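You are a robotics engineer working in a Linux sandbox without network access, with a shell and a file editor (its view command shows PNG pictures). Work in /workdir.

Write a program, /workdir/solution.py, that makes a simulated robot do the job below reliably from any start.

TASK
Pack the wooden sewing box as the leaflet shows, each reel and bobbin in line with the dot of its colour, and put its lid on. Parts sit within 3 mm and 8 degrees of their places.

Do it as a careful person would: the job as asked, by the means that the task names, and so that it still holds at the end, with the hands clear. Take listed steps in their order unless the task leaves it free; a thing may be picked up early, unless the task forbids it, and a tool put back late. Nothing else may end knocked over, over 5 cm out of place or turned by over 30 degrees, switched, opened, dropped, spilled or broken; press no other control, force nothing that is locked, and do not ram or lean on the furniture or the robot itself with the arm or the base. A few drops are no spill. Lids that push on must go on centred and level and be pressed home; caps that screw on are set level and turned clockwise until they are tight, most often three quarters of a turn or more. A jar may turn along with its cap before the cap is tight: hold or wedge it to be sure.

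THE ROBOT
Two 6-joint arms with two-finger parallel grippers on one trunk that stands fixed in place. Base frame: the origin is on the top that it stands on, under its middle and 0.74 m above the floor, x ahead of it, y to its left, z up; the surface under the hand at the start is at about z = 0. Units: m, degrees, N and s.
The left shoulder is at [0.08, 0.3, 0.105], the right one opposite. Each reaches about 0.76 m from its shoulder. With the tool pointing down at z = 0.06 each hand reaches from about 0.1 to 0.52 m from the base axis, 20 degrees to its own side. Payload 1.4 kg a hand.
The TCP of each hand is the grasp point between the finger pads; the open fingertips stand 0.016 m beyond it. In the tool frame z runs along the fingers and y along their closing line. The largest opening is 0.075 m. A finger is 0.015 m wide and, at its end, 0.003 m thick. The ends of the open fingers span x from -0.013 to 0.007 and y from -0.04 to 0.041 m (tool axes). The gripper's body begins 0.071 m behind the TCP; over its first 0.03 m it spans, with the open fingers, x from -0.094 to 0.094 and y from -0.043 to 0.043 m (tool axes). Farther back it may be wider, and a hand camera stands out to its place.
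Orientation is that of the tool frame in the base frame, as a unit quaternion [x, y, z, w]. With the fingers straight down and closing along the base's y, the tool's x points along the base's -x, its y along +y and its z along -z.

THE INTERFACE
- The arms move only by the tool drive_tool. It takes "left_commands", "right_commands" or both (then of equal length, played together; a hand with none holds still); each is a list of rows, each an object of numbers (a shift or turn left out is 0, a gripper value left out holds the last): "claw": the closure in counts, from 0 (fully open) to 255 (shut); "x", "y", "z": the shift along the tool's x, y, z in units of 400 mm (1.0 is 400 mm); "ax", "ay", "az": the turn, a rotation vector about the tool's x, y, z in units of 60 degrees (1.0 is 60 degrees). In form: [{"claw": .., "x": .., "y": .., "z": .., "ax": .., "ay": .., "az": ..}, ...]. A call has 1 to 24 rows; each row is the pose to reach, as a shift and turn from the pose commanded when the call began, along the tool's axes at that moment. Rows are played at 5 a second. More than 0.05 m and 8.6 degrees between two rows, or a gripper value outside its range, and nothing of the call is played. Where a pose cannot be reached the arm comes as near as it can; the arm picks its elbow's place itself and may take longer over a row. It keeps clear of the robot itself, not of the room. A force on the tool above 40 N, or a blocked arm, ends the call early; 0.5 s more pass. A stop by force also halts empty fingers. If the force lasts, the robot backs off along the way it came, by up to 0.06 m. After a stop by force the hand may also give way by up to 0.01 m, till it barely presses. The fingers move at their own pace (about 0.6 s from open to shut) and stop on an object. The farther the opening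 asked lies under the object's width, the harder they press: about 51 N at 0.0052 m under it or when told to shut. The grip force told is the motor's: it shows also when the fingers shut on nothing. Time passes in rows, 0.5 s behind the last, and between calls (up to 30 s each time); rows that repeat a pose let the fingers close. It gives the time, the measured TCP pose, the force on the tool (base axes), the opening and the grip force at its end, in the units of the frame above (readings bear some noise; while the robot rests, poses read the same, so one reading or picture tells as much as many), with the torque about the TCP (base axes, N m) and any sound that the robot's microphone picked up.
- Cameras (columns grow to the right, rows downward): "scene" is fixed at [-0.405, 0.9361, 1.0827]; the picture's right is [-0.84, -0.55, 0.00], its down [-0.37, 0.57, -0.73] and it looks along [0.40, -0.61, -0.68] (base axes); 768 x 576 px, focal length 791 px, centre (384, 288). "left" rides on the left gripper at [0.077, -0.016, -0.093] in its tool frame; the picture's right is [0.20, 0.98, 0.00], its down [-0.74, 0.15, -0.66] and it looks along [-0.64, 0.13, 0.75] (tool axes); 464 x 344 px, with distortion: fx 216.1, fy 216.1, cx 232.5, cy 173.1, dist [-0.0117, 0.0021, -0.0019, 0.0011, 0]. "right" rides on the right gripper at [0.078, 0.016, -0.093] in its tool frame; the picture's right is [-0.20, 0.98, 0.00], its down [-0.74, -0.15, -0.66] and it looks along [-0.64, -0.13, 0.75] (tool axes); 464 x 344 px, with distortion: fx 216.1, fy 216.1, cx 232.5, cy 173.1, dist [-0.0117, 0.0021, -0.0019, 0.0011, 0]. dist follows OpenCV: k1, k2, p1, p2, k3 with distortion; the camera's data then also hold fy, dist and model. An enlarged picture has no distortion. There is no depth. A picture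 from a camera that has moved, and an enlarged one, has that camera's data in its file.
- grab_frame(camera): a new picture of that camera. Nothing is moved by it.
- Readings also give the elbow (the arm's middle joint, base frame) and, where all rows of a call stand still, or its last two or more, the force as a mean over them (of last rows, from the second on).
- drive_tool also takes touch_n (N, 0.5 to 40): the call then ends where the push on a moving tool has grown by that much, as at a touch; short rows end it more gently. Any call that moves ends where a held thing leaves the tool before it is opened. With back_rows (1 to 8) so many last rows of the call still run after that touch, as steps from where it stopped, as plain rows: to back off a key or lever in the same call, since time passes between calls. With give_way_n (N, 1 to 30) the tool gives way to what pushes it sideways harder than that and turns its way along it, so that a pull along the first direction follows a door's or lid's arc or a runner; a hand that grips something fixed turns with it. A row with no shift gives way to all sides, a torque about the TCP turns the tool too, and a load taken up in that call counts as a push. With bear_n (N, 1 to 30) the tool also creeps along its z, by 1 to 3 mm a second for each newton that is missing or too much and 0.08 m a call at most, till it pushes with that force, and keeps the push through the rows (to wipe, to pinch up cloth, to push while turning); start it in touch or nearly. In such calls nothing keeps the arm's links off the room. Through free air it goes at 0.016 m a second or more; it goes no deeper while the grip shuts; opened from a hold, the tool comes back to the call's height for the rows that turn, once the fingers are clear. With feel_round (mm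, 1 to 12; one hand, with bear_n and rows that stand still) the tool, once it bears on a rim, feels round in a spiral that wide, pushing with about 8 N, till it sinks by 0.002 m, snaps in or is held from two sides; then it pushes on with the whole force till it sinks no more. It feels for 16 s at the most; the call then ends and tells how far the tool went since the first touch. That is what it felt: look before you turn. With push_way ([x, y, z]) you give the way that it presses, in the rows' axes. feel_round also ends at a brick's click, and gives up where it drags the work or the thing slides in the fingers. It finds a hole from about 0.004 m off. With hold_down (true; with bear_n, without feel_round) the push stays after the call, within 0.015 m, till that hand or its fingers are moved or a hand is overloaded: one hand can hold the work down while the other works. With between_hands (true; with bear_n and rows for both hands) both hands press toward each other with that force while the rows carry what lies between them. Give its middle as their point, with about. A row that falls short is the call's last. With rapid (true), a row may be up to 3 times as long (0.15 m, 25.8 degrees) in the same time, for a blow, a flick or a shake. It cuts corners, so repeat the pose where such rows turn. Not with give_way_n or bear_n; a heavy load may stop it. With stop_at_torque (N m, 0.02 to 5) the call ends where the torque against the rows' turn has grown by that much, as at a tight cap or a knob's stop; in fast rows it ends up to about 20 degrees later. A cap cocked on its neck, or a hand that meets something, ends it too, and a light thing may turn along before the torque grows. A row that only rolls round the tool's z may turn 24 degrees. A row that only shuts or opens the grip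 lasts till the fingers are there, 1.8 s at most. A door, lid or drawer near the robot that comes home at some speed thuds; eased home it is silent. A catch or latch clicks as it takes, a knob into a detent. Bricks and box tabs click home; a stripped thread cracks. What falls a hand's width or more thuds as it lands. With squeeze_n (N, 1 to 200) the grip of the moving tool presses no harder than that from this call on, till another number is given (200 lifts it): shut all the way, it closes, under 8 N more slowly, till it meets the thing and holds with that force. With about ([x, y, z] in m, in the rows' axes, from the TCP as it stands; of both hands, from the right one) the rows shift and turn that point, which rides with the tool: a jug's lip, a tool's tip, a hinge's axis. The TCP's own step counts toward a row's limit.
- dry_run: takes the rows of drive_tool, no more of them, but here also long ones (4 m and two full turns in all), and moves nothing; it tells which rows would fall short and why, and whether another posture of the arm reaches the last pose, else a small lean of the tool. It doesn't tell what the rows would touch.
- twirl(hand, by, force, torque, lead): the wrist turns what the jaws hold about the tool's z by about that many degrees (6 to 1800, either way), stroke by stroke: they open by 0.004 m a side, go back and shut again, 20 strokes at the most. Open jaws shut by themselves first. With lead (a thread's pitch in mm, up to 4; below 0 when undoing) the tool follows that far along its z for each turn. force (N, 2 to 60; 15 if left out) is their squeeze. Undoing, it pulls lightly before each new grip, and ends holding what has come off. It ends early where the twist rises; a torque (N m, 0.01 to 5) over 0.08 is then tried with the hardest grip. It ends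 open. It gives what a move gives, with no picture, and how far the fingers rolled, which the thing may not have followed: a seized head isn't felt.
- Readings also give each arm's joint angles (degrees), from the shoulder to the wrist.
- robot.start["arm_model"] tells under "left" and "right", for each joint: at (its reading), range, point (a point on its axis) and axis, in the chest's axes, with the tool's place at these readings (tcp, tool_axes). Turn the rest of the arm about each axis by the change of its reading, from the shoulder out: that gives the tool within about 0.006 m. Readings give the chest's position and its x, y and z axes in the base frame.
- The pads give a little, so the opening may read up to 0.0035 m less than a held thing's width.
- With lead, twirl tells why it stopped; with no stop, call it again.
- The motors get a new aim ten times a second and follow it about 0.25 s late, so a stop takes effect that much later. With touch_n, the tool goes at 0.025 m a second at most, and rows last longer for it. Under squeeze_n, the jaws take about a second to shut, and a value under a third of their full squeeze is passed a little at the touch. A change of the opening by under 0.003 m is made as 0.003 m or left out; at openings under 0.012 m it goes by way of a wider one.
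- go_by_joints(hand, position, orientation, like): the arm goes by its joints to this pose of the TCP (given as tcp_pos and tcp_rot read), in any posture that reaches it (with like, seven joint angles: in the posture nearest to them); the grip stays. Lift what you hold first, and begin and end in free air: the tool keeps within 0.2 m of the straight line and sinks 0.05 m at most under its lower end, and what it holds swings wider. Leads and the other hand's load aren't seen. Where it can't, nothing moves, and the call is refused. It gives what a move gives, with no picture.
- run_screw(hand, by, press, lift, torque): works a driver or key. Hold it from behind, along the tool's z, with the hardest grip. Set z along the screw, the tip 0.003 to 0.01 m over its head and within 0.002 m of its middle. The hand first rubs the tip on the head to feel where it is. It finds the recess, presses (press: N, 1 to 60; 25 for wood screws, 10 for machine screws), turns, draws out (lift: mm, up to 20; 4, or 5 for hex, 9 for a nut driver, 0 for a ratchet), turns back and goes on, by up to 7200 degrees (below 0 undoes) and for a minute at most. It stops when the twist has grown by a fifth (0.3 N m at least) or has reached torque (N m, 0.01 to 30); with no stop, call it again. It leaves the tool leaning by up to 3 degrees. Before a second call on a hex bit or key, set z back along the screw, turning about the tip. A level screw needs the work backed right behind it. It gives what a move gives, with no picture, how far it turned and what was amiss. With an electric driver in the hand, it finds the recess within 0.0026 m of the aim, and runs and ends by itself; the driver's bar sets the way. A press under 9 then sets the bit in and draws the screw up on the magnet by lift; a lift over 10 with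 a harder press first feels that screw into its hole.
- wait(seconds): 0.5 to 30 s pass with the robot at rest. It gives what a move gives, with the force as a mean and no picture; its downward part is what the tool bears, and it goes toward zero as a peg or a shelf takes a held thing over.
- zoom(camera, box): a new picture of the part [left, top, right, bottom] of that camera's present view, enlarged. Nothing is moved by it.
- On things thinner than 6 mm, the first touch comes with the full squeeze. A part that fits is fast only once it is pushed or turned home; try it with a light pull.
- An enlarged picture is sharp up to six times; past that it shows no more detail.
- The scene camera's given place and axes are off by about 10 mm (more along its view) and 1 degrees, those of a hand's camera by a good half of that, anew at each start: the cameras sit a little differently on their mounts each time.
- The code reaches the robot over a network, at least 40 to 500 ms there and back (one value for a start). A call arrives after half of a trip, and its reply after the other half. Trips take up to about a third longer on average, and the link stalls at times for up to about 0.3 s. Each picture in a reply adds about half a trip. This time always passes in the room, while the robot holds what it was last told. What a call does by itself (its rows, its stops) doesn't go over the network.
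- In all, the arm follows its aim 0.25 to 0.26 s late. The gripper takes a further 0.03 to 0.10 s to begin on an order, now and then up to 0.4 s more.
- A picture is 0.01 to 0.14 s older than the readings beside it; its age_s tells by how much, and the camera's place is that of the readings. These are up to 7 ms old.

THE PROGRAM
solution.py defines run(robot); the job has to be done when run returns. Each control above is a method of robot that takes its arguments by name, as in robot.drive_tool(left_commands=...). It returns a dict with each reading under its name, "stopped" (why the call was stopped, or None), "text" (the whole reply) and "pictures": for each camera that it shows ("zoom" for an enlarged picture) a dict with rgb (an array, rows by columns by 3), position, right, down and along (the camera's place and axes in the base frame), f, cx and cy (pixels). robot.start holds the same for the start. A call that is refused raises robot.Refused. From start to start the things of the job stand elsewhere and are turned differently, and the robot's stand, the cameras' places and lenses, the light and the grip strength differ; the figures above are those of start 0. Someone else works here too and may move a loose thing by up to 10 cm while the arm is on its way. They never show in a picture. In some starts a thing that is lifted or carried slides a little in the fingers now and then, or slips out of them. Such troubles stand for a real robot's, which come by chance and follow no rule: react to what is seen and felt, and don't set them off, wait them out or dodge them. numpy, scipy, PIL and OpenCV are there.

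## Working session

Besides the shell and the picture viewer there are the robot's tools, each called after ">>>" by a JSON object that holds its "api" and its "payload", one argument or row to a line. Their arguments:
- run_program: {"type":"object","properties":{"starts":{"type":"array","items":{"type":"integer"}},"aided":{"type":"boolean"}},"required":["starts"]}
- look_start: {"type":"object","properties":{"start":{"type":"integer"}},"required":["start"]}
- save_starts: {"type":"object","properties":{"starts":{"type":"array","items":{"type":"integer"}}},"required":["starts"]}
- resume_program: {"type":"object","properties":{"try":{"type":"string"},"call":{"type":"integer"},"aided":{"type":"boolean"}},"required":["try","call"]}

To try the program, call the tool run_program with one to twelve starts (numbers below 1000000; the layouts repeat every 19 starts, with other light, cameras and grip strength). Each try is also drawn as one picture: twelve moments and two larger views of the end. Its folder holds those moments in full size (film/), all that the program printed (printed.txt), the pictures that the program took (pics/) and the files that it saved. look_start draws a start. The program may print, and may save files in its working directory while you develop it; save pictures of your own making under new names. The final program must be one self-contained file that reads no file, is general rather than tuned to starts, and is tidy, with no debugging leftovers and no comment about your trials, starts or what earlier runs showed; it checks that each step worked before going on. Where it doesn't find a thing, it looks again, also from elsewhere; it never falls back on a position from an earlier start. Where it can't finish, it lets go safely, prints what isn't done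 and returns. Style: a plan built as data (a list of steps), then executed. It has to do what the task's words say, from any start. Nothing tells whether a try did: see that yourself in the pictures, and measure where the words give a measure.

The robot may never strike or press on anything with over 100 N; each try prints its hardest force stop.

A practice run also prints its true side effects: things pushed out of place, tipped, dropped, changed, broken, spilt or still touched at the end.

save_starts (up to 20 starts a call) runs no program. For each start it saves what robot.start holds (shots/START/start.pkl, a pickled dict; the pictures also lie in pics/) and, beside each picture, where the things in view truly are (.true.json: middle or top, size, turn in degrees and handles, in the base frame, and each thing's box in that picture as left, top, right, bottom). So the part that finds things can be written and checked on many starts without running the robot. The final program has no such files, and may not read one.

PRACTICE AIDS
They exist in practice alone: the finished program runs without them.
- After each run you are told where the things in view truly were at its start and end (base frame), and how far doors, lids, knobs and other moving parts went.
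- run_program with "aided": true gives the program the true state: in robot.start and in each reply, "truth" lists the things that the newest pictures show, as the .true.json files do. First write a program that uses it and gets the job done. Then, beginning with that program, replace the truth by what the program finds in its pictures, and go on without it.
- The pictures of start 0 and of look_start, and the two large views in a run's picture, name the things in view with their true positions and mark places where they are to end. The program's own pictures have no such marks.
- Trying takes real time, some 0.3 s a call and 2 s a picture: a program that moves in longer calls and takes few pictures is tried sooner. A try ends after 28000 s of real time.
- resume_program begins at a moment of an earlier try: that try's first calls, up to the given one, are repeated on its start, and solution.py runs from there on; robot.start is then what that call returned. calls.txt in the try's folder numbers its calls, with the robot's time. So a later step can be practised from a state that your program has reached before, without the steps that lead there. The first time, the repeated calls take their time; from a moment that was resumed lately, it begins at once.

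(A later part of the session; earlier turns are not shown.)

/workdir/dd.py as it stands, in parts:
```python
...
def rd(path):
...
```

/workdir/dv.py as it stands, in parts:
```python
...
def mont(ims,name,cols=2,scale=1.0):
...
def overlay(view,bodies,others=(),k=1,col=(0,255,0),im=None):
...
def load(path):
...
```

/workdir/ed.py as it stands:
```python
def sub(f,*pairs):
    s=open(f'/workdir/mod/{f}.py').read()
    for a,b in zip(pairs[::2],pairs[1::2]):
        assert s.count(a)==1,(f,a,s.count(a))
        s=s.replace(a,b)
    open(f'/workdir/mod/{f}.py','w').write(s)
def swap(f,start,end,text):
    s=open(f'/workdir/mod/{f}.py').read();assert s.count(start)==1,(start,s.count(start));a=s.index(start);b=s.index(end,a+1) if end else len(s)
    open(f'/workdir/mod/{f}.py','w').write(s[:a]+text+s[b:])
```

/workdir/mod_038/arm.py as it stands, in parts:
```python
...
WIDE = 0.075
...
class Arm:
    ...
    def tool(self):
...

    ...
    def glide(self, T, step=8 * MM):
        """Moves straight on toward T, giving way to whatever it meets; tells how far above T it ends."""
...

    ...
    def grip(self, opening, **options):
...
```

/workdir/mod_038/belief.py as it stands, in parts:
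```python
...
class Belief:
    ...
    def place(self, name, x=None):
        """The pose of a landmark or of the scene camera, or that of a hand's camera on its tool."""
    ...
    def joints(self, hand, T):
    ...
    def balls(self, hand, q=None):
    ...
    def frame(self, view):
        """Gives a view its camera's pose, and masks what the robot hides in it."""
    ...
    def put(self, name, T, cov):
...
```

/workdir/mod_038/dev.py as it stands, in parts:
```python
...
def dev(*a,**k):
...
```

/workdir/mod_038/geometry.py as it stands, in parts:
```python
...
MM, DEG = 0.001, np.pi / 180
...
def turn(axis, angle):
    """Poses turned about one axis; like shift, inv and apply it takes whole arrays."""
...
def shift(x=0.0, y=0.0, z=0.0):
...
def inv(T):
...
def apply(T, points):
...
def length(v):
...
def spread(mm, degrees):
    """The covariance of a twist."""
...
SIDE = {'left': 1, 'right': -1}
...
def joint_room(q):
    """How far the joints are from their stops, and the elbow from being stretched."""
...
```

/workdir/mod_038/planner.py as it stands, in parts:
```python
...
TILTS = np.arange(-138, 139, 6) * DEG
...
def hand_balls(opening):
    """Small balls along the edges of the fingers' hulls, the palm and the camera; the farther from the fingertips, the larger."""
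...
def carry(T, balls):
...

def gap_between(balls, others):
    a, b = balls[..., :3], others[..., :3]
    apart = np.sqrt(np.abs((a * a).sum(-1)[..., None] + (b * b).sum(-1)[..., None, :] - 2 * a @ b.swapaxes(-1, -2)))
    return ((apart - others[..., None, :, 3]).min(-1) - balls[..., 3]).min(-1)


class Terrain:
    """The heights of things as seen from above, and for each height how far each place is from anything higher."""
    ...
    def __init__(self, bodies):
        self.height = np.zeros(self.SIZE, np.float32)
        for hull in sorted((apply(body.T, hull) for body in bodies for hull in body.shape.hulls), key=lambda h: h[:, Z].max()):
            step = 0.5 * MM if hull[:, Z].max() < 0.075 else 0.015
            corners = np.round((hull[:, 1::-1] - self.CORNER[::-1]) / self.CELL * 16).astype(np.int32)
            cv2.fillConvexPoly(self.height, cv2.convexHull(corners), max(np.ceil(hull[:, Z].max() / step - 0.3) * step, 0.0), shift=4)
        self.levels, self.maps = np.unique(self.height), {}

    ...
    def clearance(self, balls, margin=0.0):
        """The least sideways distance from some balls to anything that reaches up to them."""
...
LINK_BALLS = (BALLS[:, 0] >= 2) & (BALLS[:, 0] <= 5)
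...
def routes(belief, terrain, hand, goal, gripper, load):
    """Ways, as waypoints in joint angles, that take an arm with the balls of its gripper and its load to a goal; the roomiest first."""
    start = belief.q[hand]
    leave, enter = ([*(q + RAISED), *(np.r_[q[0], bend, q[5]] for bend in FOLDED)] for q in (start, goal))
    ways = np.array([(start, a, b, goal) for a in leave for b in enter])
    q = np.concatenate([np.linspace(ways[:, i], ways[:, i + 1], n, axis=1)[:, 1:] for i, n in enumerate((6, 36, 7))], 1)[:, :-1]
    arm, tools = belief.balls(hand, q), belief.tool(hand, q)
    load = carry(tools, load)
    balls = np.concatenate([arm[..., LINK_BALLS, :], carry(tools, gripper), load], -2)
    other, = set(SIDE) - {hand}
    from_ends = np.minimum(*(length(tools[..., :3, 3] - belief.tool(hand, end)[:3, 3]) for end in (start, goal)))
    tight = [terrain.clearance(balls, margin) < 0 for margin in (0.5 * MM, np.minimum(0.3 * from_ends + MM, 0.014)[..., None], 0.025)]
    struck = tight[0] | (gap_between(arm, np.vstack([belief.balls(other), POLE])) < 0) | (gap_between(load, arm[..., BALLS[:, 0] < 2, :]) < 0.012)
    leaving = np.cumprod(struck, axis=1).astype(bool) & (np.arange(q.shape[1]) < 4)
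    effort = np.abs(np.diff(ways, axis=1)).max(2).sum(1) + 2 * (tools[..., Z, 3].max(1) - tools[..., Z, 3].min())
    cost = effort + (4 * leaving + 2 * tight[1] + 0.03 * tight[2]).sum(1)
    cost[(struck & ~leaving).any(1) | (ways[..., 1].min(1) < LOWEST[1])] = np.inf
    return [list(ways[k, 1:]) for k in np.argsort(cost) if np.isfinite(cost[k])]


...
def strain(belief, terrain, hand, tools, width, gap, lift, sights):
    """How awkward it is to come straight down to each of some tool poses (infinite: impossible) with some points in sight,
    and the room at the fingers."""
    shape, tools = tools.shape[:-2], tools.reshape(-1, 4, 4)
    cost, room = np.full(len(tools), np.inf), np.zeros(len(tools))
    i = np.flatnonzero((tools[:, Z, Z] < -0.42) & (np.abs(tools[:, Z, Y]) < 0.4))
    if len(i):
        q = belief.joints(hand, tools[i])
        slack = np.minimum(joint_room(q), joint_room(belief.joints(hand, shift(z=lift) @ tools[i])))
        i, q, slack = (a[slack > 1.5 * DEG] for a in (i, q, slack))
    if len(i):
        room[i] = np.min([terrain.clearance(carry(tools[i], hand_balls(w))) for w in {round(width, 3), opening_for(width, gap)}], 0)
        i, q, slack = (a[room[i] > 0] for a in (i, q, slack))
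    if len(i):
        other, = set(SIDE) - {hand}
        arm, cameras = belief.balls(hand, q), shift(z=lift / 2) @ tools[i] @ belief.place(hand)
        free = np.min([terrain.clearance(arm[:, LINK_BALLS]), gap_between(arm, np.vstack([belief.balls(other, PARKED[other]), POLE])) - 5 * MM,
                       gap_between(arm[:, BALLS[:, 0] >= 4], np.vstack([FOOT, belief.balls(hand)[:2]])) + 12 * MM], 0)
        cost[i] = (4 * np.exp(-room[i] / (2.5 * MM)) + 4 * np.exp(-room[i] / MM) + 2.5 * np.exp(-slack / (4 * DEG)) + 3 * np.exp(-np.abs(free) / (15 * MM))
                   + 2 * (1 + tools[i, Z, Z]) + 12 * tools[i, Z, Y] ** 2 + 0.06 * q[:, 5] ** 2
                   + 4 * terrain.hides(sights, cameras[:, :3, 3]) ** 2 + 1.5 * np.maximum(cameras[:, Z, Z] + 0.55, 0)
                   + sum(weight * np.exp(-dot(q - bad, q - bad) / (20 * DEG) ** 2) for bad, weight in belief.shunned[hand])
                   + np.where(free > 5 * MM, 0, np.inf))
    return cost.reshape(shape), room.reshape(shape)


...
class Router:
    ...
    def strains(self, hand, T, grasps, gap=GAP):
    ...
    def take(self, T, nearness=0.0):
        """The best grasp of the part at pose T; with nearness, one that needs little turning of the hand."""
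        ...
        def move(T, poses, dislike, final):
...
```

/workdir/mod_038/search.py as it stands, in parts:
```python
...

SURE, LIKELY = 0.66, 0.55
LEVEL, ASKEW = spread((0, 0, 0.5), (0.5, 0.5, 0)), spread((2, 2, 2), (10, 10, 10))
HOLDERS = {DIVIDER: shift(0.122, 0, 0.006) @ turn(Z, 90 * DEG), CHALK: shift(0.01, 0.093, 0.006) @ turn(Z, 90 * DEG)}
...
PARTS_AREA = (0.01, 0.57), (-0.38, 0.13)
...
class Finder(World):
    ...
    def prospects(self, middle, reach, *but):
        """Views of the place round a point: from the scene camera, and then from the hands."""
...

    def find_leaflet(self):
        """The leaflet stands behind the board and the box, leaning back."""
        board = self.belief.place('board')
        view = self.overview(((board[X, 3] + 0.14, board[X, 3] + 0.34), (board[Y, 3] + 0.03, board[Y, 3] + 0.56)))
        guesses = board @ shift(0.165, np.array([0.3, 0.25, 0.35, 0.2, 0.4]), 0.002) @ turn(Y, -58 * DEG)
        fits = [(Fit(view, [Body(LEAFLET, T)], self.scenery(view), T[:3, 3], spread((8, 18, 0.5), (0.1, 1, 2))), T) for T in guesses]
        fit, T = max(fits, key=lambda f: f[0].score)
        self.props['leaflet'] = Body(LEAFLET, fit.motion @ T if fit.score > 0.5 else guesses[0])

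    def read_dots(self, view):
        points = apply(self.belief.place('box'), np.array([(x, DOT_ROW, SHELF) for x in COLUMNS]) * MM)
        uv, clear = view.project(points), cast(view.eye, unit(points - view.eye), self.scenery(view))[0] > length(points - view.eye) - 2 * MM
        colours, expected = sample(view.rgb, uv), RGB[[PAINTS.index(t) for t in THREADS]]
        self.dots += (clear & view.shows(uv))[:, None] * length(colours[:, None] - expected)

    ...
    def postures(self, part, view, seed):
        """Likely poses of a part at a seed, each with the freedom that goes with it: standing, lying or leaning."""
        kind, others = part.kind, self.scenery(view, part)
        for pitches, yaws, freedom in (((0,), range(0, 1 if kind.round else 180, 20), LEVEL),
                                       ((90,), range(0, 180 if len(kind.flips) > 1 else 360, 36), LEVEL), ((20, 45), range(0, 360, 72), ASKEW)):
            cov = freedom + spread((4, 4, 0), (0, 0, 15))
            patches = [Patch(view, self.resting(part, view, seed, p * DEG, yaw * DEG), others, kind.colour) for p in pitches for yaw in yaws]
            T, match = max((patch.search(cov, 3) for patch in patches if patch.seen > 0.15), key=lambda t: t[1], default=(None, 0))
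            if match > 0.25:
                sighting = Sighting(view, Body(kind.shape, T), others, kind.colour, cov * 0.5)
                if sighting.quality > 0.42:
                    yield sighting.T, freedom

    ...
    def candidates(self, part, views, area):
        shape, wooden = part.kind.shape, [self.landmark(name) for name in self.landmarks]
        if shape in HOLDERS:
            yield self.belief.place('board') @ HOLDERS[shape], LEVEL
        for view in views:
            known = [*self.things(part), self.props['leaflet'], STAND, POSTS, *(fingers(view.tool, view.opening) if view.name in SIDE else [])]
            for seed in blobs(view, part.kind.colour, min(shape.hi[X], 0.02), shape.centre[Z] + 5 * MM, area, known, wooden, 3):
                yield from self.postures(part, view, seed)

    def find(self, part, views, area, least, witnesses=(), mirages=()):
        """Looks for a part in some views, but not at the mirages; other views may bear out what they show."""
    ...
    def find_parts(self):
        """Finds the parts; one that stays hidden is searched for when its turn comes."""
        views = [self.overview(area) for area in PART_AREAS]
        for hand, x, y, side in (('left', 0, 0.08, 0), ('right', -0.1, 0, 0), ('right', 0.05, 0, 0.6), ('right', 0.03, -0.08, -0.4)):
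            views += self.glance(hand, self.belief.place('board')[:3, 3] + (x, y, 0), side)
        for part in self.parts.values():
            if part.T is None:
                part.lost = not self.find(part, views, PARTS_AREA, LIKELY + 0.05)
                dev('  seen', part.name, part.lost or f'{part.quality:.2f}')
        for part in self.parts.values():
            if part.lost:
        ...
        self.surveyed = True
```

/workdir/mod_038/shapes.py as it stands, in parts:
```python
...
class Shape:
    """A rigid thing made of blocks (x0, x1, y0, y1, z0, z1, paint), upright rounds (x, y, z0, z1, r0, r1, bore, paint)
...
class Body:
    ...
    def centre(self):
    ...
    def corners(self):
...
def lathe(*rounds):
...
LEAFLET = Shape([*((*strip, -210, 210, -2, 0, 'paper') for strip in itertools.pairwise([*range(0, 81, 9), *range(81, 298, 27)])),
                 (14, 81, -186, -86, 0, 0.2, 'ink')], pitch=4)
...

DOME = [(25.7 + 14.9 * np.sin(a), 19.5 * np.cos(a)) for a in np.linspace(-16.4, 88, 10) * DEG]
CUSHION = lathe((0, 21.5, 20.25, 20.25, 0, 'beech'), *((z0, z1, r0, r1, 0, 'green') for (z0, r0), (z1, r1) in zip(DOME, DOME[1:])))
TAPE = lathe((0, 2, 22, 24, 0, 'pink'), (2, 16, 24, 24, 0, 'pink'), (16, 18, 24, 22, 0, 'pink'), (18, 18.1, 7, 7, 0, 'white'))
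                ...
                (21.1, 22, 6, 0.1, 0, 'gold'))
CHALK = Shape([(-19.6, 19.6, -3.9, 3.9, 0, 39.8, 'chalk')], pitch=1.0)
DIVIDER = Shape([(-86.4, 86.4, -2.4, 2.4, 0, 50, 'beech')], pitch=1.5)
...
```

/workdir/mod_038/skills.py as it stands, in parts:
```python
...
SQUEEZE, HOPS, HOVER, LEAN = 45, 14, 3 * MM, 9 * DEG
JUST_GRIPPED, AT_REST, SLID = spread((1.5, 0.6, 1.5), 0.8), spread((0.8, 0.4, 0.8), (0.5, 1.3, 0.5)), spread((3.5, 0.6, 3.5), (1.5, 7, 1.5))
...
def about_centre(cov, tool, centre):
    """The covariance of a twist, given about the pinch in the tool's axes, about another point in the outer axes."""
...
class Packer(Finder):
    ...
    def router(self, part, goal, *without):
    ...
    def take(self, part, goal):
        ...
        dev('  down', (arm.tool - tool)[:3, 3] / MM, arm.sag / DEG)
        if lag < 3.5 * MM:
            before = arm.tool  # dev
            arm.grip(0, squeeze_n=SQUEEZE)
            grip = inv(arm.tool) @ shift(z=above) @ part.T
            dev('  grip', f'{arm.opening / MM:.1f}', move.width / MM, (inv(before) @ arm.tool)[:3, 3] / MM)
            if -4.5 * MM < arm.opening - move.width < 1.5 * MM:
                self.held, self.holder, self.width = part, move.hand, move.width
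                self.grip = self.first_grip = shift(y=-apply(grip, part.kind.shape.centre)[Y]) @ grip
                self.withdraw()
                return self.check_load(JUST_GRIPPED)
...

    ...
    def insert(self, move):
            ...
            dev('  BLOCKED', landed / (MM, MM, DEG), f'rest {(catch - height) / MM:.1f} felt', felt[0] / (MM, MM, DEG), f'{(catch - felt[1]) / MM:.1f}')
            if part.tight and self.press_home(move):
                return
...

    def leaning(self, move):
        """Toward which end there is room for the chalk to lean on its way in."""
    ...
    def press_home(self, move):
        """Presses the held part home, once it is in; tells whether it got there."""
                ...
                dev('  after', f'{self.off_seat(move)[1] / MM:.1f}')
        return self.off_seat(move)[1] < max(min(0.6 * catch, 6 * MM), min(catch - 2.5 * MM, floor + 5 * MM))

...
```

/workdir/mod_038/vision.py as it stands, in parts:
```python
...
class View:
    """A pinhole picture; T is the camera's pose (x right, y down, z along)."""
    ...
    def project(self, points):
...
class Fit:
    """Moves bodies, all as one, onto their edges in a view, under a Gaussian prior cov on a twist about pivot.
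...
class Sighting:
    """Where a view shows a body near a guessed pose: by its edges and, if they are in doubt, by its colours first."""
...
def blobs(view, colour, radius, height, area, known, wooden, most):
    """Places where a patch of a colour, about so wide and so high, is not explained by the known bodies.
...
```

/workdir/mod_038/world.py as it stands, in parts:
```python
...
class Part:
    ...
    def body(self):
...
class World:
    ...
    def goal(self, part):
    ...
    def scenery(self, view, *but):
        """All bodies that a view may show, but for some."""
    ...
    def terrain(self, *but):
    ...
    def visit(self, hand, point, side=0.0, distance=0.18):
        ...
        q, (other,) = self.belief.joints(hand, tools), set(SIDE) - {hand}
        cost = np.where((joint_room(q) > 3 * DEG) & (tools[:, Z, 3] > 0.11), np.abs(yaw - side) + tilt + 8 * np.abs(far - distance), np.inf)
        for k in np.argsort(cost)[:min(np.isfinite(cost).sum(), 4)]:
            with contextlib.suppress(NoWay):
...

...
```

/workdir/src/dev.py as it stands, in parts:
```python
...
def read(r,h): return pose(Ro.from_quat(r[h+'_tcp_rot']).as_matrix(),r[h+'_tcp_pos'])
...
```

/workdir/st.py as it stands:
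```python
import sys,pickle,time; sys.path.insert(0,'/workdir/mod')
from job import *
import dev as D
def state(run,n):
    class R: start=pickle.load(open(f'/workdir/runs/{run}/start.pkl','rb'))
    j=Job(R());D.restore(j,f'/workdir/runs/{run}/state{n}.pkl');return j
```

View /workdir/v/a.png

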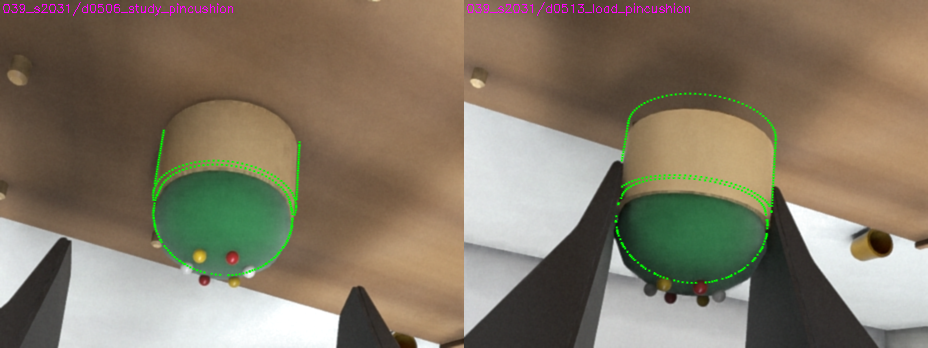

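```bash
cd /workdir && export OMP_NUM_THREADS=1 && cat > t3.py <<'E'
from dd import *
from skills import about_centre,JUST_GRIPPED
import re,os,collections
def cases(key):
    out=[]
    for run in sorted(glob.glob('runs/03[69]_start*')):
        fs=sorted(glob.glob(run+'/d*_load_*.pkl'))
        ls=[l for l in open(run+'/dev.txt') if ' load' in l]
        f=[f for f,l in zip(fs,ls) if key in f and 'box 0' in l and 'TRUE' in l]
        if not f: continue
        v,p,T,o,st=rd(f[min(1,len(f)-1)])
        b=[t for t in v.truth if 'sewing box' in t['name'] and 'lid' not in t['name']];t=[t for t in v.truth if key in t['name']]
        if not b: continue
        B=st['box'];c=np.array(t[0]['centre'])-np.r_[b[0]['centre'][:2],0]+B[:3,3]
        out.append((v,p,T,o,c,t[0]))
    return out
def ev(cs,shape,zc):
    es=[];sc=[]
    for v,p,T,o,c,t in cs:
        b=Body(shape,T);s=Sighting(v,b,o,p.kind.colour,about_centre(JUST_GRIPPED,v.tool,b.centre))
        es.append((c-apply(s.T,np.array([0,0,zc*MM])))@v.T[:3,:3]/MM);sc.append(s.score)
    return np.median(es,0),np.std(es,0),round(np.mean(sc),3)
cs=cases('pincushion');print(len(cs),cs[0][5])
for r,h,zc,a,bb in ((20.25,21.5,25.7,19.5,14.9),(20,21.5,25.7,19.5,14.9),(20,22,25.7,19.3,14.6),(20,22,26,19.2,14),(20,22,25,19.2,15),(20,22,26,19,15),(19.9,22,26,19,14),(20,22,27,19,15)):
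    D=[(zc+bb*np.sin(x),a*np.cos(x)) for x in np.linspace(np.arcsin((h-zc)/bb)/DEG,88,10)*DEG]
    S=lathe((0,h,r,r,0,'beech'),*((z0,z1,r0,r1,0,'green') for (z0,r0),(z1,r1) in zip(D,D[1:])))
    print(r,h,zc,a,bb,*ev(cs,S,20))
cs=cases('chalk');print(len(cs),cs[0][5])
for a,b,h in ((19.6,3.9,39.8),(19.3,3.8,39.6),(20,4,40),(19.6,3.7,39.8),(19.2,3.9,39.8),(19.6,3.9,39.3)):
    print(a,b,h,*ev(cs,Shape([(-a,a,-b,b,0,h,'chalk')],pitch=1.0),20))
E
python t3.py
```

```text
18 {'name': 'green pincushion', 'centre': [0.23, 0.121, 0.039], 'size': [0.04, 0.04, 0.04], 'yaw': -24.0, 'tilt': 0, 'foot_top_z': [0.018, 0.059]}
20.25 21.5 25.7 19.5 14.9 [ 0.  -0.5 -1. ] [0.7 0.4 0.6] 0.745
20 21.5 25.7 19.5 14.9 [-0.1 -0.6 -0.3] [0.7 0.4 0.6] 0.684
20 22 25.7 19.3 14.6 [-0.1 -0.7  0.4] [0.7 0.4 1. ] 0.691
20 22 26 19.2 14 [-0.  -0.8  0.7] [0.7 0.3 0.9] 0.666
20 22 25 19.2 15 [-0.1 -0.9  0.8] [0.7 0.4 0.9] 0.655
20 22 26 19 15 [-0.2 -0.2  0.4] [0.7 0.4 1.5] 0.637
19.9 22 26 19 14 [-0.1 -0.8  1.3] [0.7 0.4 1. ] 0.644
20 22 27 19 15 [-0.3  0.2 -0.6] [0.7 0.5 1.9] 0.545
19 {'name': 'blue marking chalk', 'centre': [0.201, 0.229, 0.048], 'size': [0.04, 0.008, 0.04], 'yaw': 15.0, 'tilt': 9, 'foot_top_z': [0.025, 0.07]}
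19.6 3.9 39.8 [ 0.  -0.1 -1.6] [1.1 0.4 0.7] 0.781
19.3 3.8 39.6 [ 0.1 -0.1  0.1] [1.1 0.4 1.1] 0.784
20 4 40 [ 0.3 -0.2 -3.4] [1.1 0.5 1.3] 0.744
19.6 3.7 39.8 [ 0.1  0.2 -0.9] [1.1 0.7 1.1] 0.682
19.2 3.9 39.8 [ 0.1  0.1 -1. ] [1.1 0.5 0.9] 0.764
19.6 3.9 39.3 [ 0.  -0.4 -1.3] [1.1 0.5 0.6] 0.775
```

```bash
cd /workdir && export OMP_NUM_THREADS=1 && python - <<'E'
import re
s=open('t3.py').read()
s=re.sub(r'for r,h,zc,a,bb in .*:','for r,h,zc,a,bb in ((20.1,21.35,25.5,19.35,14.8),(20.05,21.3,25.5,19.3,14.8),(20.1,21.5,25.9,19.35,14.9),(20.1,21.3,26,19.3,14.6)):',s)
s=re.sub(r'for a,b,h in .*:','for a,b,h in ((19.35,3.85,39.3),(19.35,3.85,39.6),(19.4,3.8,39.5)):',s).replace('ev(cs,S,20)','ev(cs,S,20.15)')
open('t3.py','w').write(s)
E
python t3.py | grep -v name
```

```text
20.1 21.35 25.5 19.35 14.8 [ 0.  -0.9  0. ] [0.7 0.4 0.7] 0.745
20.05 21.3 25.5 19.3 14.8 [ 0.  -0.9  0.3] [0.7 0.4 0.6] 0.741
20.1 21.5 25.9 19.35 14.9 [-0.1 -0.7 -0.4] [0.7 0.4 0.7] 0.723
20.1 21.3 26 19.3 14.6 [-0.  -0.7 -0.3] [0.7 0.4 0.6] 0.723
19.35 3.85 39.3 [ 0.1 -0.3 -0.2] [1.1 0.5 1.2] 0.785
19.35 3.85 39.6 [ 0.1 -0.  -0.5] [1.1 0.4 0.8] 0.777
19.4 3.8 39.5 [ 0.1 -0.  -0.1] [1.1 0.5 1.2] 0.76
```

```bash
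cd /workdir && export OMP_NUM_THREADS=1 && python - <<'E'
from ed import *
sub('shapes','(25.7 + 14.9 * np.sin(a), 19.5 * np.cos(a)) for a in np.linspace(-16.4, 88, 10)','(25.5 + 14.8 * np.sin(a), 19.35 * np.cos(a)) for a in np.linspace(-16.3, 88, 10)',
 "(0, 21.5, 20.25, 20.25, 0, 'beech')","(0, 21.35, 20.1, 20.1, 0, 'beech')","(-19.6, 19.6, -3.9, 3.9, 0, 39.8, 'chalk')","(-19.35, 19.35, -3.85, 3.85, 0, 39.5, 'chalk')")
sub('world','''        cost = np.where((joint_room(q) > 3 * DEG) & (tools[:, Z, 3] > 0.11), np.abs(yaw - side) + tilt + 8 * np.abs(far - distance), np.inf)
''','''        free = (joint_room(q) > 3 * DEG) & (tools[:, Z, 3] > 0.11) & (self.terrain().clearance(carry(tools, hand_balls(WIDE)[::2]), 0.018) > 0)
        cost = np.where(free, np.abs(yaw - side) + tilt + 8 * np.abs(far - distance), np.inf)
''')
sub('search','''        """Likely poses of a part at a seed, each with the freedom that goes with it: standing, lying or leaning."""
        kind, others = part.kind, self.scenery(view, part)
        for pitches, yaws, freedom in (((0,), range(0, 1 if kind.round else 180, 20), LEVEL),
                                       ((90,), range(0, 180 if len(kind.flips) > 1 else 360, 36), LEVEL), ((20, 45), range(0, 360, 72), ASKEW)):
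''','''        """Likely poses of a part at a seed, each with the freedom that goes with it: standing, lying, leaning or upside down."""
        kind, others, has_top = part.kind, self.scenery(view, part), len(part.kind.flips) == 1
        for pitches, yaws, freedom in (((0,), range(0, 1 if kind.round else 180, 20), LEVEL), ((90,), range(0, 360 if has_top else 180, 36), LEVEL),
                                       ((20, 45), range(0, 360, 72), ASKEW), ((180,), [0] * has_top, 0.3 * ASKEW)):
''',
'''            for seed in blobs(view, part.kind.colour, min(shape.hi[X], 0.02), shape.centre[Z] + 5 * MM, area, known, wooden, 3):
                yield from self.postures(part, view, seed)
''','''            for colour in (part.kind.colour, 'beech')[:1 + (shape is CUSHION)]:
                for seed in blobs(view, colour, min(shape.hi[X], 0.02), shape.centre[Z] + 5 * MM, area, known, wooden, 3):
                    if seed[X] < FARTHEST:
                        yield from self.postures(part, view, seed)
''',
'SURE, LIKELY = 0.66, 0.55','SURE, LIKELY, FARTHEST = 0.66, 0.55, 0.66',
'part.lost = not self.find(part, views, PARTS_AREA, LIKELY + 0.05)','part.lost = not self.find(part, views, PARTS_AREA, SURE)')
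sub('skills','''        if lag < 3.5 * MM:
            before = arm.tool  # dev
            arm.grip(0, squeeze_n=SQUEEZE)
''','''        if lag < 3.5 * MM:
            before = arm.tool  # dev
            arm.grip(0, squeeze_n=SQUEEZE)
            if arm.opening > move.width + 4 * MM and part.kind.shape in HOLDERS:
                dev('  higher')
                arm.grip(arm.opening + 4 * MM)
                arm.glide(shift(z=4 * MM) @ move.tool)
                arm.grip(0)
''',
'if part.tight and self.press_home(move):','if (part.tight or height < catch - 5 * MM) and self.press_home(move):',
'max(min(0.6 * catch, 6 * MM),','max(min(0.6 * catch, (13 if part.kind.round else 6) * MM),')
E
grep -n "LEAFLET =" -A2 mod/shapes.py; grep -n "hulls" mod/shapes.py; cat > t2.py <<'E'
from st import *
import planner
j=state('039_start2022',545);p=j.parts['thimble'];print(p.body.centre/MM,p.T[:3,2])
def show(tag,*without):
    m=j.router(p,j.goal(p),*without).take(p.T)
    print(tag,round(m.cost,1),m.hand,m.hand and (m.room/MM,m.tool[:3,2]*10,j.belief.joints(m.hand,m.tool)/DEG))
show('all');show('nodiv',j.parts['divider'])
l=j.props.pop('leaflet');show('noleaf');j.props['leaflet']=l
r=j.router(p,j.goal(p))
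for h in SIDE:
    c,room,lift=r.strains(h,p.T,p.kind.grasps);print(h,c.min((1,2)),lift)
E
python t2.py
```

```text
186:LEAFLET = Shape([*((*strip, -210, 210, -2, 0, 'paper') for strip in itertools.pairwise([*range(0, 81, 9), *range(81, 298, 27)])),
187-                 (14, 81, -186, -86, 0, 0.2, 'ink')], pitch=4)
188-TABLE = Body(Shape([(-55, 800, -900, 1200, -30, 0, 'table')], pitch=100), np.eye(4))
22:        self.hulls, planes, lines, circles, flanks = [], [], [], [], []
25:            self.hulls.append(corners)
29:            self.hulls.append(np.vstack([np.c_[x + r * np.cos(a), y + r * np.sin(a), z + 0 * a] for z, r in ((z0, r0), (z1, r1))]))
35:            self.hulls.append(np.vstack([a, b]))
36:            planes.append(np.resize(ConvexHull(self.hulls[-1]).equations, (12, 4)))
48:        self.wedges, self.middles = np.array(planes), np.array([hull.mean(0) for hull in self.hulls])
49:        self.reaches = np.array([length(hull - hull.mean(0)).max() for hull in self.hulls])
52:        self.radius = length(np.vstack(self.hulls) - self.centre).max()
[495.3  80.6   8.6] [-0.  1. -0.]
all inf  
nodiv inf  
noleaf 9.4 left (np.float64(15.999999716877936), array([ 0.2, -6.8, -7.4]), array([ -10.2,   41.2,   90.3,   35.7,  -38.9, -105.1]))
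left [inf inf inf inf inf inf inf inf inf inf inf inf inf inf inf inf inf inf inf inf inf inf inf inf inf inf inf inf inf inf inf inf inf inf inf inf inf inf inf inf inf inf inf inf inf inf inf] 0.030131833208354074
right [inf inf inf inf inf inf inf inf inf inf inf inf inf inf inf inf inf inf inf inf inf inf inf inf inf inf inf inf inf inf inf inf inf inf inf inf inf inf inf inf inf inf inf inf inf inf inf] 0.030131833208354074
```

```bash
cd /workdir && export OMP_NUM_THREADS=1 && cat > t2.py <<'E'
from st import *
import glob
j=state('039_start2022',545);p=j.parts['thimble']
print(j.props['leaflet'].corners[::2].round(3)*1000)
l=j.props.pop('leaflet');m=j.router(p,j.goal(p)).take(p.T);j.props['leaflet']=l
t=j.terrain(p);q=j.belief.joints(m.hand,m.tool);b=j.belief.balls(m.hand,q)[LINK_BALLS]
print(np.c_[b*1000,t.clearance(b[:,None])*1000][-6:])
b=carry(m.tool,hand_balls(0.023));c=t.clearance(b[:,None]);k=np.argsort(c)[:4];print(np.c_[b*1000,c*1000][k])
for r in sorted(glob.glob('runs/03[69]_start*')):
    n=min(int(f.split('state')[1][:-4]) for f in glob.glob(r+'/state*'));j=state(r[5:],n);T=inv(j.belief.place('board'))@j.props['leaflet'].T
    print(r[-4:],T[:3,3]/MM,round(np.arctan2(-T[0,1],T[1,1])/DEG,1),round(np.arcsin(T[2,0])/DEG,1),j.props['leaflet'].T[:2,3]/MM,end=' | ')
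E
python t2.py
```

```text
[[524.  21.   1.]
 [525. 441.   1.]
 [684.  21. 251.]
 [685. 441. 251.]]
[[451.2 234.3 202.1  38.   89.5]
 [473.2 230.6 182.1  52.   71. ]
 [518.  223.1 154.5  48.   15. ]
 [544.1 218.7 119.6  46.  -25. ]
 [486.  221.8 101.8  42.   13.5]
 [486.7 191.3  68.7  42.    9. ]]
[[536.7 133.7  71.    5.   -5. ]
 [536.5 142.6  62.9   5.   -5. ]
 [535.4 204.5   6.2   5.   -5. ]
 [535.7 186.8  22.4   5.   -5. ]]
2015 [157.1 296.4   2. ] -0.1 57.3 [522.9 232.6] | 2016 [162.4 303.9   2.1] 1.5 57.8 [527.6 239.7] | 2017 [157.  296.6   2.1] -0.0 57.9 [521.2 233.2] | 2019 [163.8 282.2   2.1] 0.3 57.4 [529.4 117.8] | 2020 [157.1 296.9   2.1] -0.1 57.2 [524.4 122.7] | 2027 [170.9 325.2   2. ] 0.1 58.8 [486.6 159.6] | 2029 [161.9 275.1   2.1] 1.5 58.1 [528.4 208.1] | 2014 [164.1 326.2   2.2] 0.6 56.0 [529.4 161.7] | 2018 [167.2 261.6   1.9] 0.4 58.0 [533.4 196.8] | 2021 [157.2 296.6   2.1] -0.1 58.1 [522.4  82.4] | 2022 [156.9 296.5   2. ] -0.1 57.4 [522.2 231.4] | 2023 [162.3 315.6   2.1] -0.8 57.9 [528.3 250.4] | 2024 [165.  282.    2.1] 0.6 58.0 [530.8 216.9] | 2025 [153.9 281.1   2.2] 0.1 57.2 [519.2 216.5] | 2026 [163.1 262.    2.1] 1.6 57.4 [529.2  95.2] | 2028 [156.3 296.5   2.2] 0.2 56.9 [521.6 231.4] | 2030 [163.4 242.4   2.3] 1.5 57.7 [528.5  78.2] | 2031 [156.7 296.8   2.2] -0.0 57.0 [471.9 131.6] | 2032 [173.4 309.1   2. ] -1.0 57.4 [535.9 155.3] | 
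```

```bash
cd /workdir && export OMP_NUM_THREADS=1 && cat > pv.py <<'E'
from st import *
from dv import overlay,mont,Image
import glob,os,json
def picview(j,run,call):
    fs=sorted(glob.glob(f'runs/{run}/pics/*.png'),key=lambda f:int(os.path.basename(f).split('_')[0]))
    calls=[int(l.split()[0]) for l in open(f'runs/{run}/calls.txt') if l.split()[-1] in('zoom','grab_frame')]
    f=dict(zip(calls,fs[len(fs)-len(calls):]))[call if call>0 else calls[-call]]
    p=json.load(open(f[:-3]+'json'));p['rgb']=np.array(Image.open(f).convert('RGB'))
    name='scene' if p['position'][2]>0.8 else None
    if not name: return None
    v=View(name,p,j.gain[name]);j.belief.frame(v);v.hidden*=0;return v
def first(run): return state(run,min(int(f.split('state')[1][:-4]) for f in glob.glob(f'runs/{run}/state*')))
E
cat > t2.py <<'E'
from pv import *
ims=[]
for r in ('039_start2022','039_start2026','039_start2032','039_start2030'):
    j=first(r);L=j.props['leaflet']
    vs=[v for k in range(3,8) if (v:=picview(j,r,-k))]
    v=min(vs,key=lambda v:length(v.project(L.centre*(1,1,0.2))-v.size/2))
    B=Body(LEAFLET,j.belief.place('board')@shift(.157,.2966,.002)@turn(Y,-57.3*DEG))
    ims.append(overlay(v,[B],col=(255,0,0),im=overlay(v,[L])))
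mont(ims,'a',2,0.7)
E
python t2.py
```

```text
Traceback (most recent call last):
  File "/workdir/t2.py", line 6, in <module>
    v=min(vs,key=lambda v:length(v.project(L.centre*(1,1,0.2))-v.size/2))
ValueError: min() iterable argument is empty
```

View /workdir/v/a.png

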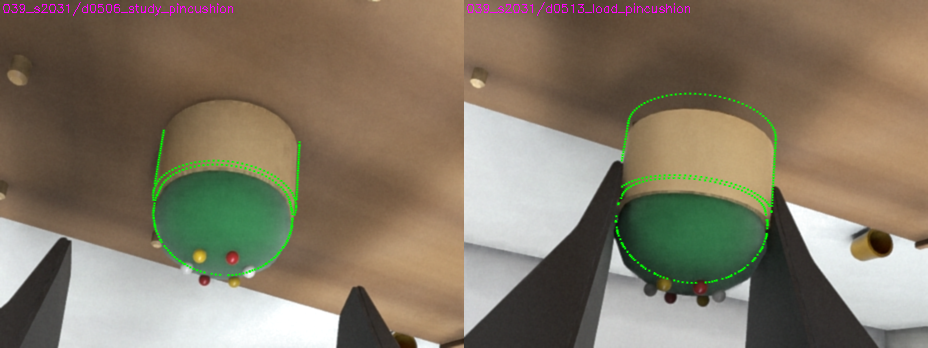

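```bash
cd /workdir && ls runs/039_start2022/pics | sort -n | head -24 | tr '\n' ' '; ls runs/039_start2022/pics/*.png | wc -l;  grep -c "zoom\|grab" runs/039_start2022/calls.txt; grep "zoom\|grab" runs/039_start2022/calls.txt | head -9 | tr '\n' ';'; cat runs/039_start2022/pics/$(ls runs/039_start2022/pics | sort -n | grep zoom.json | sed -n 5p) | head -c 500
```

```text
000_left.json 000_left.png 000_right.json 000_right.png 000_scene.json 000_scene.png 009_zoom.json 009_zoom.png 010_zoom.json 010_zoom.png 011_scene.json 011_scene.png 012_zoom.json 012_zoom.png 013_zoom.json 013_zoom.png 014_zoom.json 014_zoom.png 020_left.json 020_left.png 026_left.json 026_left.png 031_zoom.json 031_zoom.png 247
244
7 11.6 s zoom;8 12.4 s zoom;9 13.3 s grab_frame;10 14.3 s zoom;11 15.2 s zoom;12 16.1 s zoom;17 22.9 s grab_frame;22 28.3 s grab_frame;26 36.8 s zoom;{"position": [-0.0089, 0.2752, 1.1405], "right": [-0.1765, -0.9843, 0.0], "down": [-0.9484, 0.1701, -0.2676], "along": [0.2634, -0.0472, -0.9635], "f": 1698.9, "cx": 539.0, "cy": 686.9, "age_s": 0.08}
```

```bash
cd /workdir && export OMP_NUM_THREADS=1 && sed -i "s/if p\['position'\]\[2\]>0.8 else/if length(np.array(p['position'])-j.robot.start['pictures']['scene']['position'])<0.01 else/" pv.py && python t2.py
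```

```text
(no output)
```

View /workdir/v/a.png

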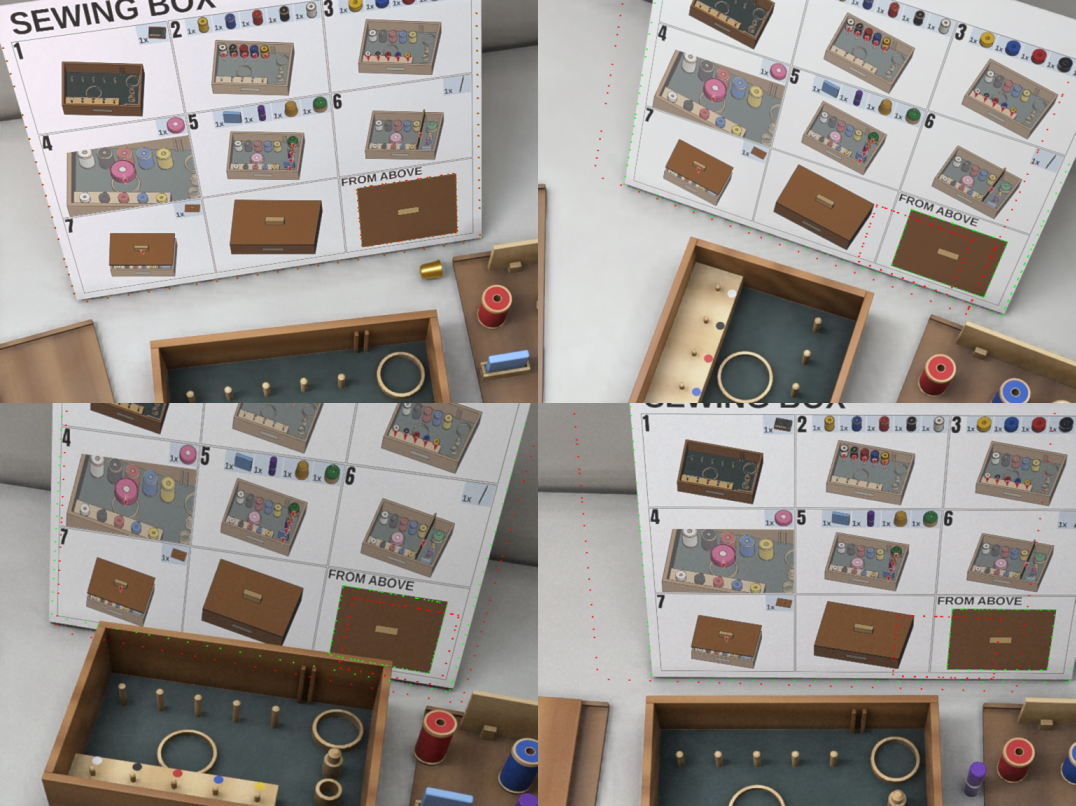

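```bash
cd /workdir && export OMP_NUM_THREADS=1 && python - <<'E'
from ed import *
sub('planner','''def gap_between(''','''def stacked(balls):
    """Three balls for each; taken as upright cylinders, as Terrain.clearance takes them, they fit it more closely than one."""
    return np.concatenate([balls + balls[..., 3:] * (0, 0, up, radius - 1) for up, radius in ((-0.4, 0.6), (0.07, 0.87), (0.5, 1))], -2)


def gap_between(''','np.concatenate([arm[..., LINK_BALLS, :],','np.concatenate([stacked(arm[..., LINK_BALLS, :]),',
'terrain.clearance(arm[:, LINK_BALLS]), gap_between','terrain.clearance(stacked(arm[:, LINK_BALLS]), 3 * MM),\n                       gap_between',
'else 0.015\n','else 0.01\n')
sub('shapes','[*range(0, 81, 9), *range(81, 298, 27)]','[*range(0, 81, 9), *range(81, 298, 12)]')
swap('search','    def find_leaflet(self):','    def read_dots(','''    def find_leaflet(self):
        """The leaflet stands behind the board and the box, leaning back."""
        board, fits = self.belief.place('board'), []
        guesses = board @ shift(0.165, np.arange(0.2, 0.41, 0.05), 0.002) @ turn(Y, -58 * DEG)
        for view in self.prospects(board[:3, 3] + (0.22, 0.3, 0), 0.22):
            fits += [(Fit(view, [Body(LEAFLET, T)], self.scenery(view), T[:3, 3], spread((8, 18, 0.5), (0.1, 1, 2))), T) for T in guesses]
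            fit, T = max(fits, key=lambda f: f[0].score)
            if fit.score > 0.5:
                break
        dev('leaflet', f'{fit.score:.2f}', (inv(board) @ fit.motion @ T)[:3, 3] / MM)
        self.props['leaflet'] = Body(LEAFLET, fit.motion @ T)

''')
E
cat > t2.py <<'E'
from st import *
j=state('039_start2022',545);p=j.parts['thimble']
t=time.time();m=j.router(p,j.goal(p)).take(p.T)
print(round(m.cost,1),m.hand,m.hand and (m.room/MM,m.tool[:3,2]*10,j.belief.joints(m.hand,m.tool)/DEG),time.time()-t)
j=state('039_start2026',536);p=j.parts['pincushion'];r=j.router(p,j.goal(p));m=r.take(p.T)
print(round(m.cost,1),m.hand,m.tool[:3,2]*10)
for h in SIDE: print(h,r.onward[h].min(1)[12:35])
g=inv(m.tool)@p.T
for d in ((0,0,0),(-1,0,0),(-1,0.5,-1),(-2,0.6,-1),(0,0.6,0),(0,0,-1.5),(2,0,0)):
    r=j.router(p,j.goal(p));x=r.put(m.hand,shift(*np.array(d)*MM)@g,0.04);print(d,round(x.cost,1),x.final,x.drop)
E
python t2.py
```

```text
inf   0.3333749771118164
4.4 left [ 1.3 -4.8 -8.7]
left [inf inf inf inf inf inf inf inf inf 8.2 4.  8.3 inf 8.4 4.4 3.6 3.2 3.7 inf inf inf inf inf]
right [inf inf inf inf inf inf inf inf inf inf 4.9 8.5 inf 8.5 inf inf inf inf inf inf inf inf inf]
(0, 0, 0) 3.2 True 0.004
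(-1, 0, 0) 4.6 True 0.004
(-1, 0.5, -1) 4.6 True 0.004
(-2, 0.6, -1) 6.6 True 0.006
(0, 0.6, 0) 3.2 True 0.004
(0, 0, -1.5) 4.6 True 0.004
(2, 0, 0) 3.1 True 0.004
```

```bash
cd /workdir && export OMP_NUM_THREADS=1 && cat > t2.py <<'E'
from st import *
j=state('039_start2022',545);p=j.parts['thimble'];t=j.terrain(p)
for h in SIDE:
  for i,tilt in enumerate(TILTS):
    T=p.T@p.kind.grasps[i,0];T=T[(T[:,2,2]<-.42)&(abs(T[:,2,1])<.4)]
    if not len(T) or i%2: continue
    q=j.belief.joints(h,T);s=np.minimum(joint_room(q),joint_room(j.belief.joints(h,shift(z=.03)@T)))
    print(h,round(tilt/DEG),'slack',s/DEG,'room',t.clearance(carry(T,hand_balls(.023)))/MM,'free',t.clearance(stacked(j.belief.balls(h,q)[:,LINK_BALLS]))/MM,q[len(q)//2]/DEG)
E
python t2.py
```

```text
left -138 slack [-59. -59. -59.] room [-5. -5. -5.] free [63.5 63.5 63.5] [-42.3  84.4 -57.  115.1  35.4  35.6]
left -126 slack [-59. -59. -59.] room [-5. -4. -5.] free [63.5 63.5 63.5] [-40.7  80.4 -57.  107.7  28.6  42.4]
left -114 slack [-59. -59. -59.] room [-5. -4. -5.] free [63.5 63.5 63.5] [-38.5  76.8 -57.  101.4  20.7  48. ]
left -102 slack [  9.1 -59.  -59. ] room [-1.2 -2.5 -5. ] free [63.5 63.5 63.5] [-35.7  73.9 -57.   95.9  11.9  52.6]
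left -90 slack [ 18.3 -59.  -59. ] room [-1.2 -2.5 -3.8] free [63.5 32.5 63.5] [-32.4  62.5  32.7  81.5   2.3  56.5]
left -78 slack [ 24.7   9.3 -59. ] room [-1.2 -3.2 -5. ] free [63.5 36.5 63.5] [-28.7  50.5  54.2  66.   -8.2  59.6]
left -66 slack [ 29.7  16.9 -59. ] room [-1.2 -3.8 -5. ] free [63.5 41.  63.5] [-24.7  43.6  67.5  54.8 -19.3  62.1]
left -54 slack [33.6 22.5  5.3] room [-1.2 -5.  -9.5] free [ 63.5  36.5 -23.5] [-20.5  39.4  77.7  44.9 -31.   63.8]
left -42 slack [36.7 27.  14.4] room [-23. -23. -23.] free [ 63.5  23.  -31.5] [-16.5  37.3  85.9  35.3 -43.   64.5]
left -30 slack [36.6 31.  21.1] room [-24. -24. -24.] free [ -0.5  12.5 -38.5] [-12.9  37.2  92.9  24.4 -55.1  63.4]
left 30 slack [11.3 11.7 12. ] room [-5. -5. -5.] free [-40.  -46.  -36.5] [  -7.2   51.9   83.8   42.3  -59.  -106.3]
left 42 slack [12.6 13.4 12.9] room [-5. -5. -5.] free [-23.5 -46.   -7.5] [  -8.8   51.3   76.3   53.7  -47.5 -104.6]
left 54 slack [11.8 12.9 11.7] room [-5.  -5.  -3.5] free [ -5.5 -43.   -1.5] [ -11.3   52.    67.6   63.5  -36.  -105.1]
left 66 slack [9.8 8.2 9.3] room [-5.  -5.  -1.2] free [  9. -37.   1.] [ -14.3   54.8   56.4   73.7  -24.8 -106.6]
left 78 slack [ 7.  -7.   5.9] room [-3.8 -5.  -1.2] free [ 20.  -35.5  63.5] [ -17.8   61.1   40.1   86.1  -13.9 -108.9]
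left 90 slack [  3.3 -59.    1.4] room [-2.5 -3.8 -1.2] free [27.5 63.5 63.5] [ -21.5   73.2  -57.   103.5   -3.4 -111.8]
left 102 slack [ -1.3 -59.   -4.4] room [-3.2 -5.  -1.2] free [27.5 63.5 63.5] [ -25.3   73.5  -57.   107.9    6.6 -115.3]
left 114 slack [-59.  -59.  -11.6] room [-20.  -5.  -2.] free [63.5 63.5 63.5] [ -28.9   74.6  -57.   112.7   16.  -119.6]
left 126 slack [-59.  -59.  -20.6] room [-24. -20. -24.] free [63.5 63.5 63.5] [ -32.4   76.6  -57.   118.3   24.6 -124.8]
left 138 slack [-59. -59. -59.] room [-28. -23. -28.] free [63.5 63.5 63.5] [ -35.4   79.4  -57.   124.9   32.3 -131.1]
right -138 slack [-3.7 -7.  -8.6] room [-5. -5. -5.] free [-34.5 -42.  -30. ] [ 27.4  49.8  79.   22.2  41.3 125. ]
right -126 slack [-2.9 -4.7 -4.7] room [-5. -4. -5.] free [-23.  -36.5 -18.5] [ 29.7  51.   68.4  38.4  30.5 122.7]
right -114 slack [ -3.9  -4.5 -58.7] room [-5. -4. -5.] free [46.5 29.5 63.5] [ 32.5  55.6  53.2  54.9  19.7 122.5]
right -102 slack [ -6.6 -58.7 -58.7] room [-1.2 -2.5 -5. ] free [63.5 63.5 63.5] [ 35.6  73.  -56.7  82.4   9.2 123.9]
right -90 slack [-10.6 -58.7 -58.7] room [-1.2 -2.5 -3.8] free [63.5 63.5 63.5] [ 38.7  72.6 -56.7  89.6  -0.8 126.6]
right -78 slack [-58.7 -58.7 -58.7] room [-1.2 -3.2 -5. ] free [63.5 63.5 63.5] [ 41.7  73.2 -56.7  96.9  -9.9 130.3]
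right -66 slack [-58.7 -58.7 -58.7] room [-1.2 -3.8 -5. ] free [63.5 63.5 63.5] [ 44.5  74.7 -56.7 104.6 -18.1 135.2]
right -54 slack [-58.7 -58.7 -58.7] room [-1.2 -5.  -9.5] free [63.5 63.5 63.5] [ 47.   76.9 -56.7 112.9 -25.1 141.2]
right -42 slack [-58.7 -58.7 -58.7] room [-23. -23. -23.] free [63.5 63.5 63.5] [ 49.1  79.8 -56.7 122.1 -30.8 148.4]
right -30 slack [-58.7 -58.7 -58.7] room [-24. -24. -24.] free [63.5 63.5 63.5] [ 50.7  83.3 -56.7 132.1 -35.  156.7]
right 30 slack [-58.7 -58.7 -58.7] room [-5. -5. -5.] free [63.5 63.5 63.5] [ 52.1  89.7 -56.7 130.2 -27.3 -33.3]
right 42 slack [-58.7 -58.7 -58.7] room [-5. -5. -5.] free [63.5 63.5 63.5] [ 50.8  86.2 -56.7 122.6 -21.3 -38.6]
right 54 slack [-58.7 -58.7 -58.7] room [-5.  -5.  -3.5] free [63.5 63.5 63.5] [ 49.2  83.  -56.7 115.8 -14.7 -42.9]
right 66 slack [-58.7 -58.7 -58.7] room [-5.  -5.  -1.2] free [63.5 63.5 63.5] [ 47.2  80.2 -56.7 109.5  -7.4 -46.3]
right 78 slack [-58.7 -58.7 -58.7] room [-3.8 -5.  -1.2] free [63.5 63.5 63.5] [ 44.9  77.8 -56.7 103.6   0.5 -48.9]
right 90 slack [-58.7 -58.7 -58.7] room [-2.5 -3.8 -1.2] free [63.5 63.5 63.5] [ 42.3  75.9 -56.7  97.8   9.  -50.7]
right 102 slack [-58.7 -58.7 -58.7] room [-3.2 -5.  -1.2] free [63.5 63.5 63.5] [ 39.6  74.7 -56.7  91.9  17.9 -51.7]
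right 114 slack [-58.7 -58.7  10. ] room [-20.  -5.  -2.] free [63.5 63.5 63.5] [ 36.7  74.1 -56.7  85.6  27.2 -51.6]
right 126 slack [  0.7 -58.7  19.7] room [-24. -20. -24.] free [51.5 63.5 63.5] [ 33.8  74.4 -56.7  78.1  36.8 -50.2]
right 138 slack [ 15.1 -58.7  26.2] room [-28. -23. -28.] free [48.  63.5 63.5] [ 31.1  75.6 -56.7  68.4  46.3 -46.6]
```

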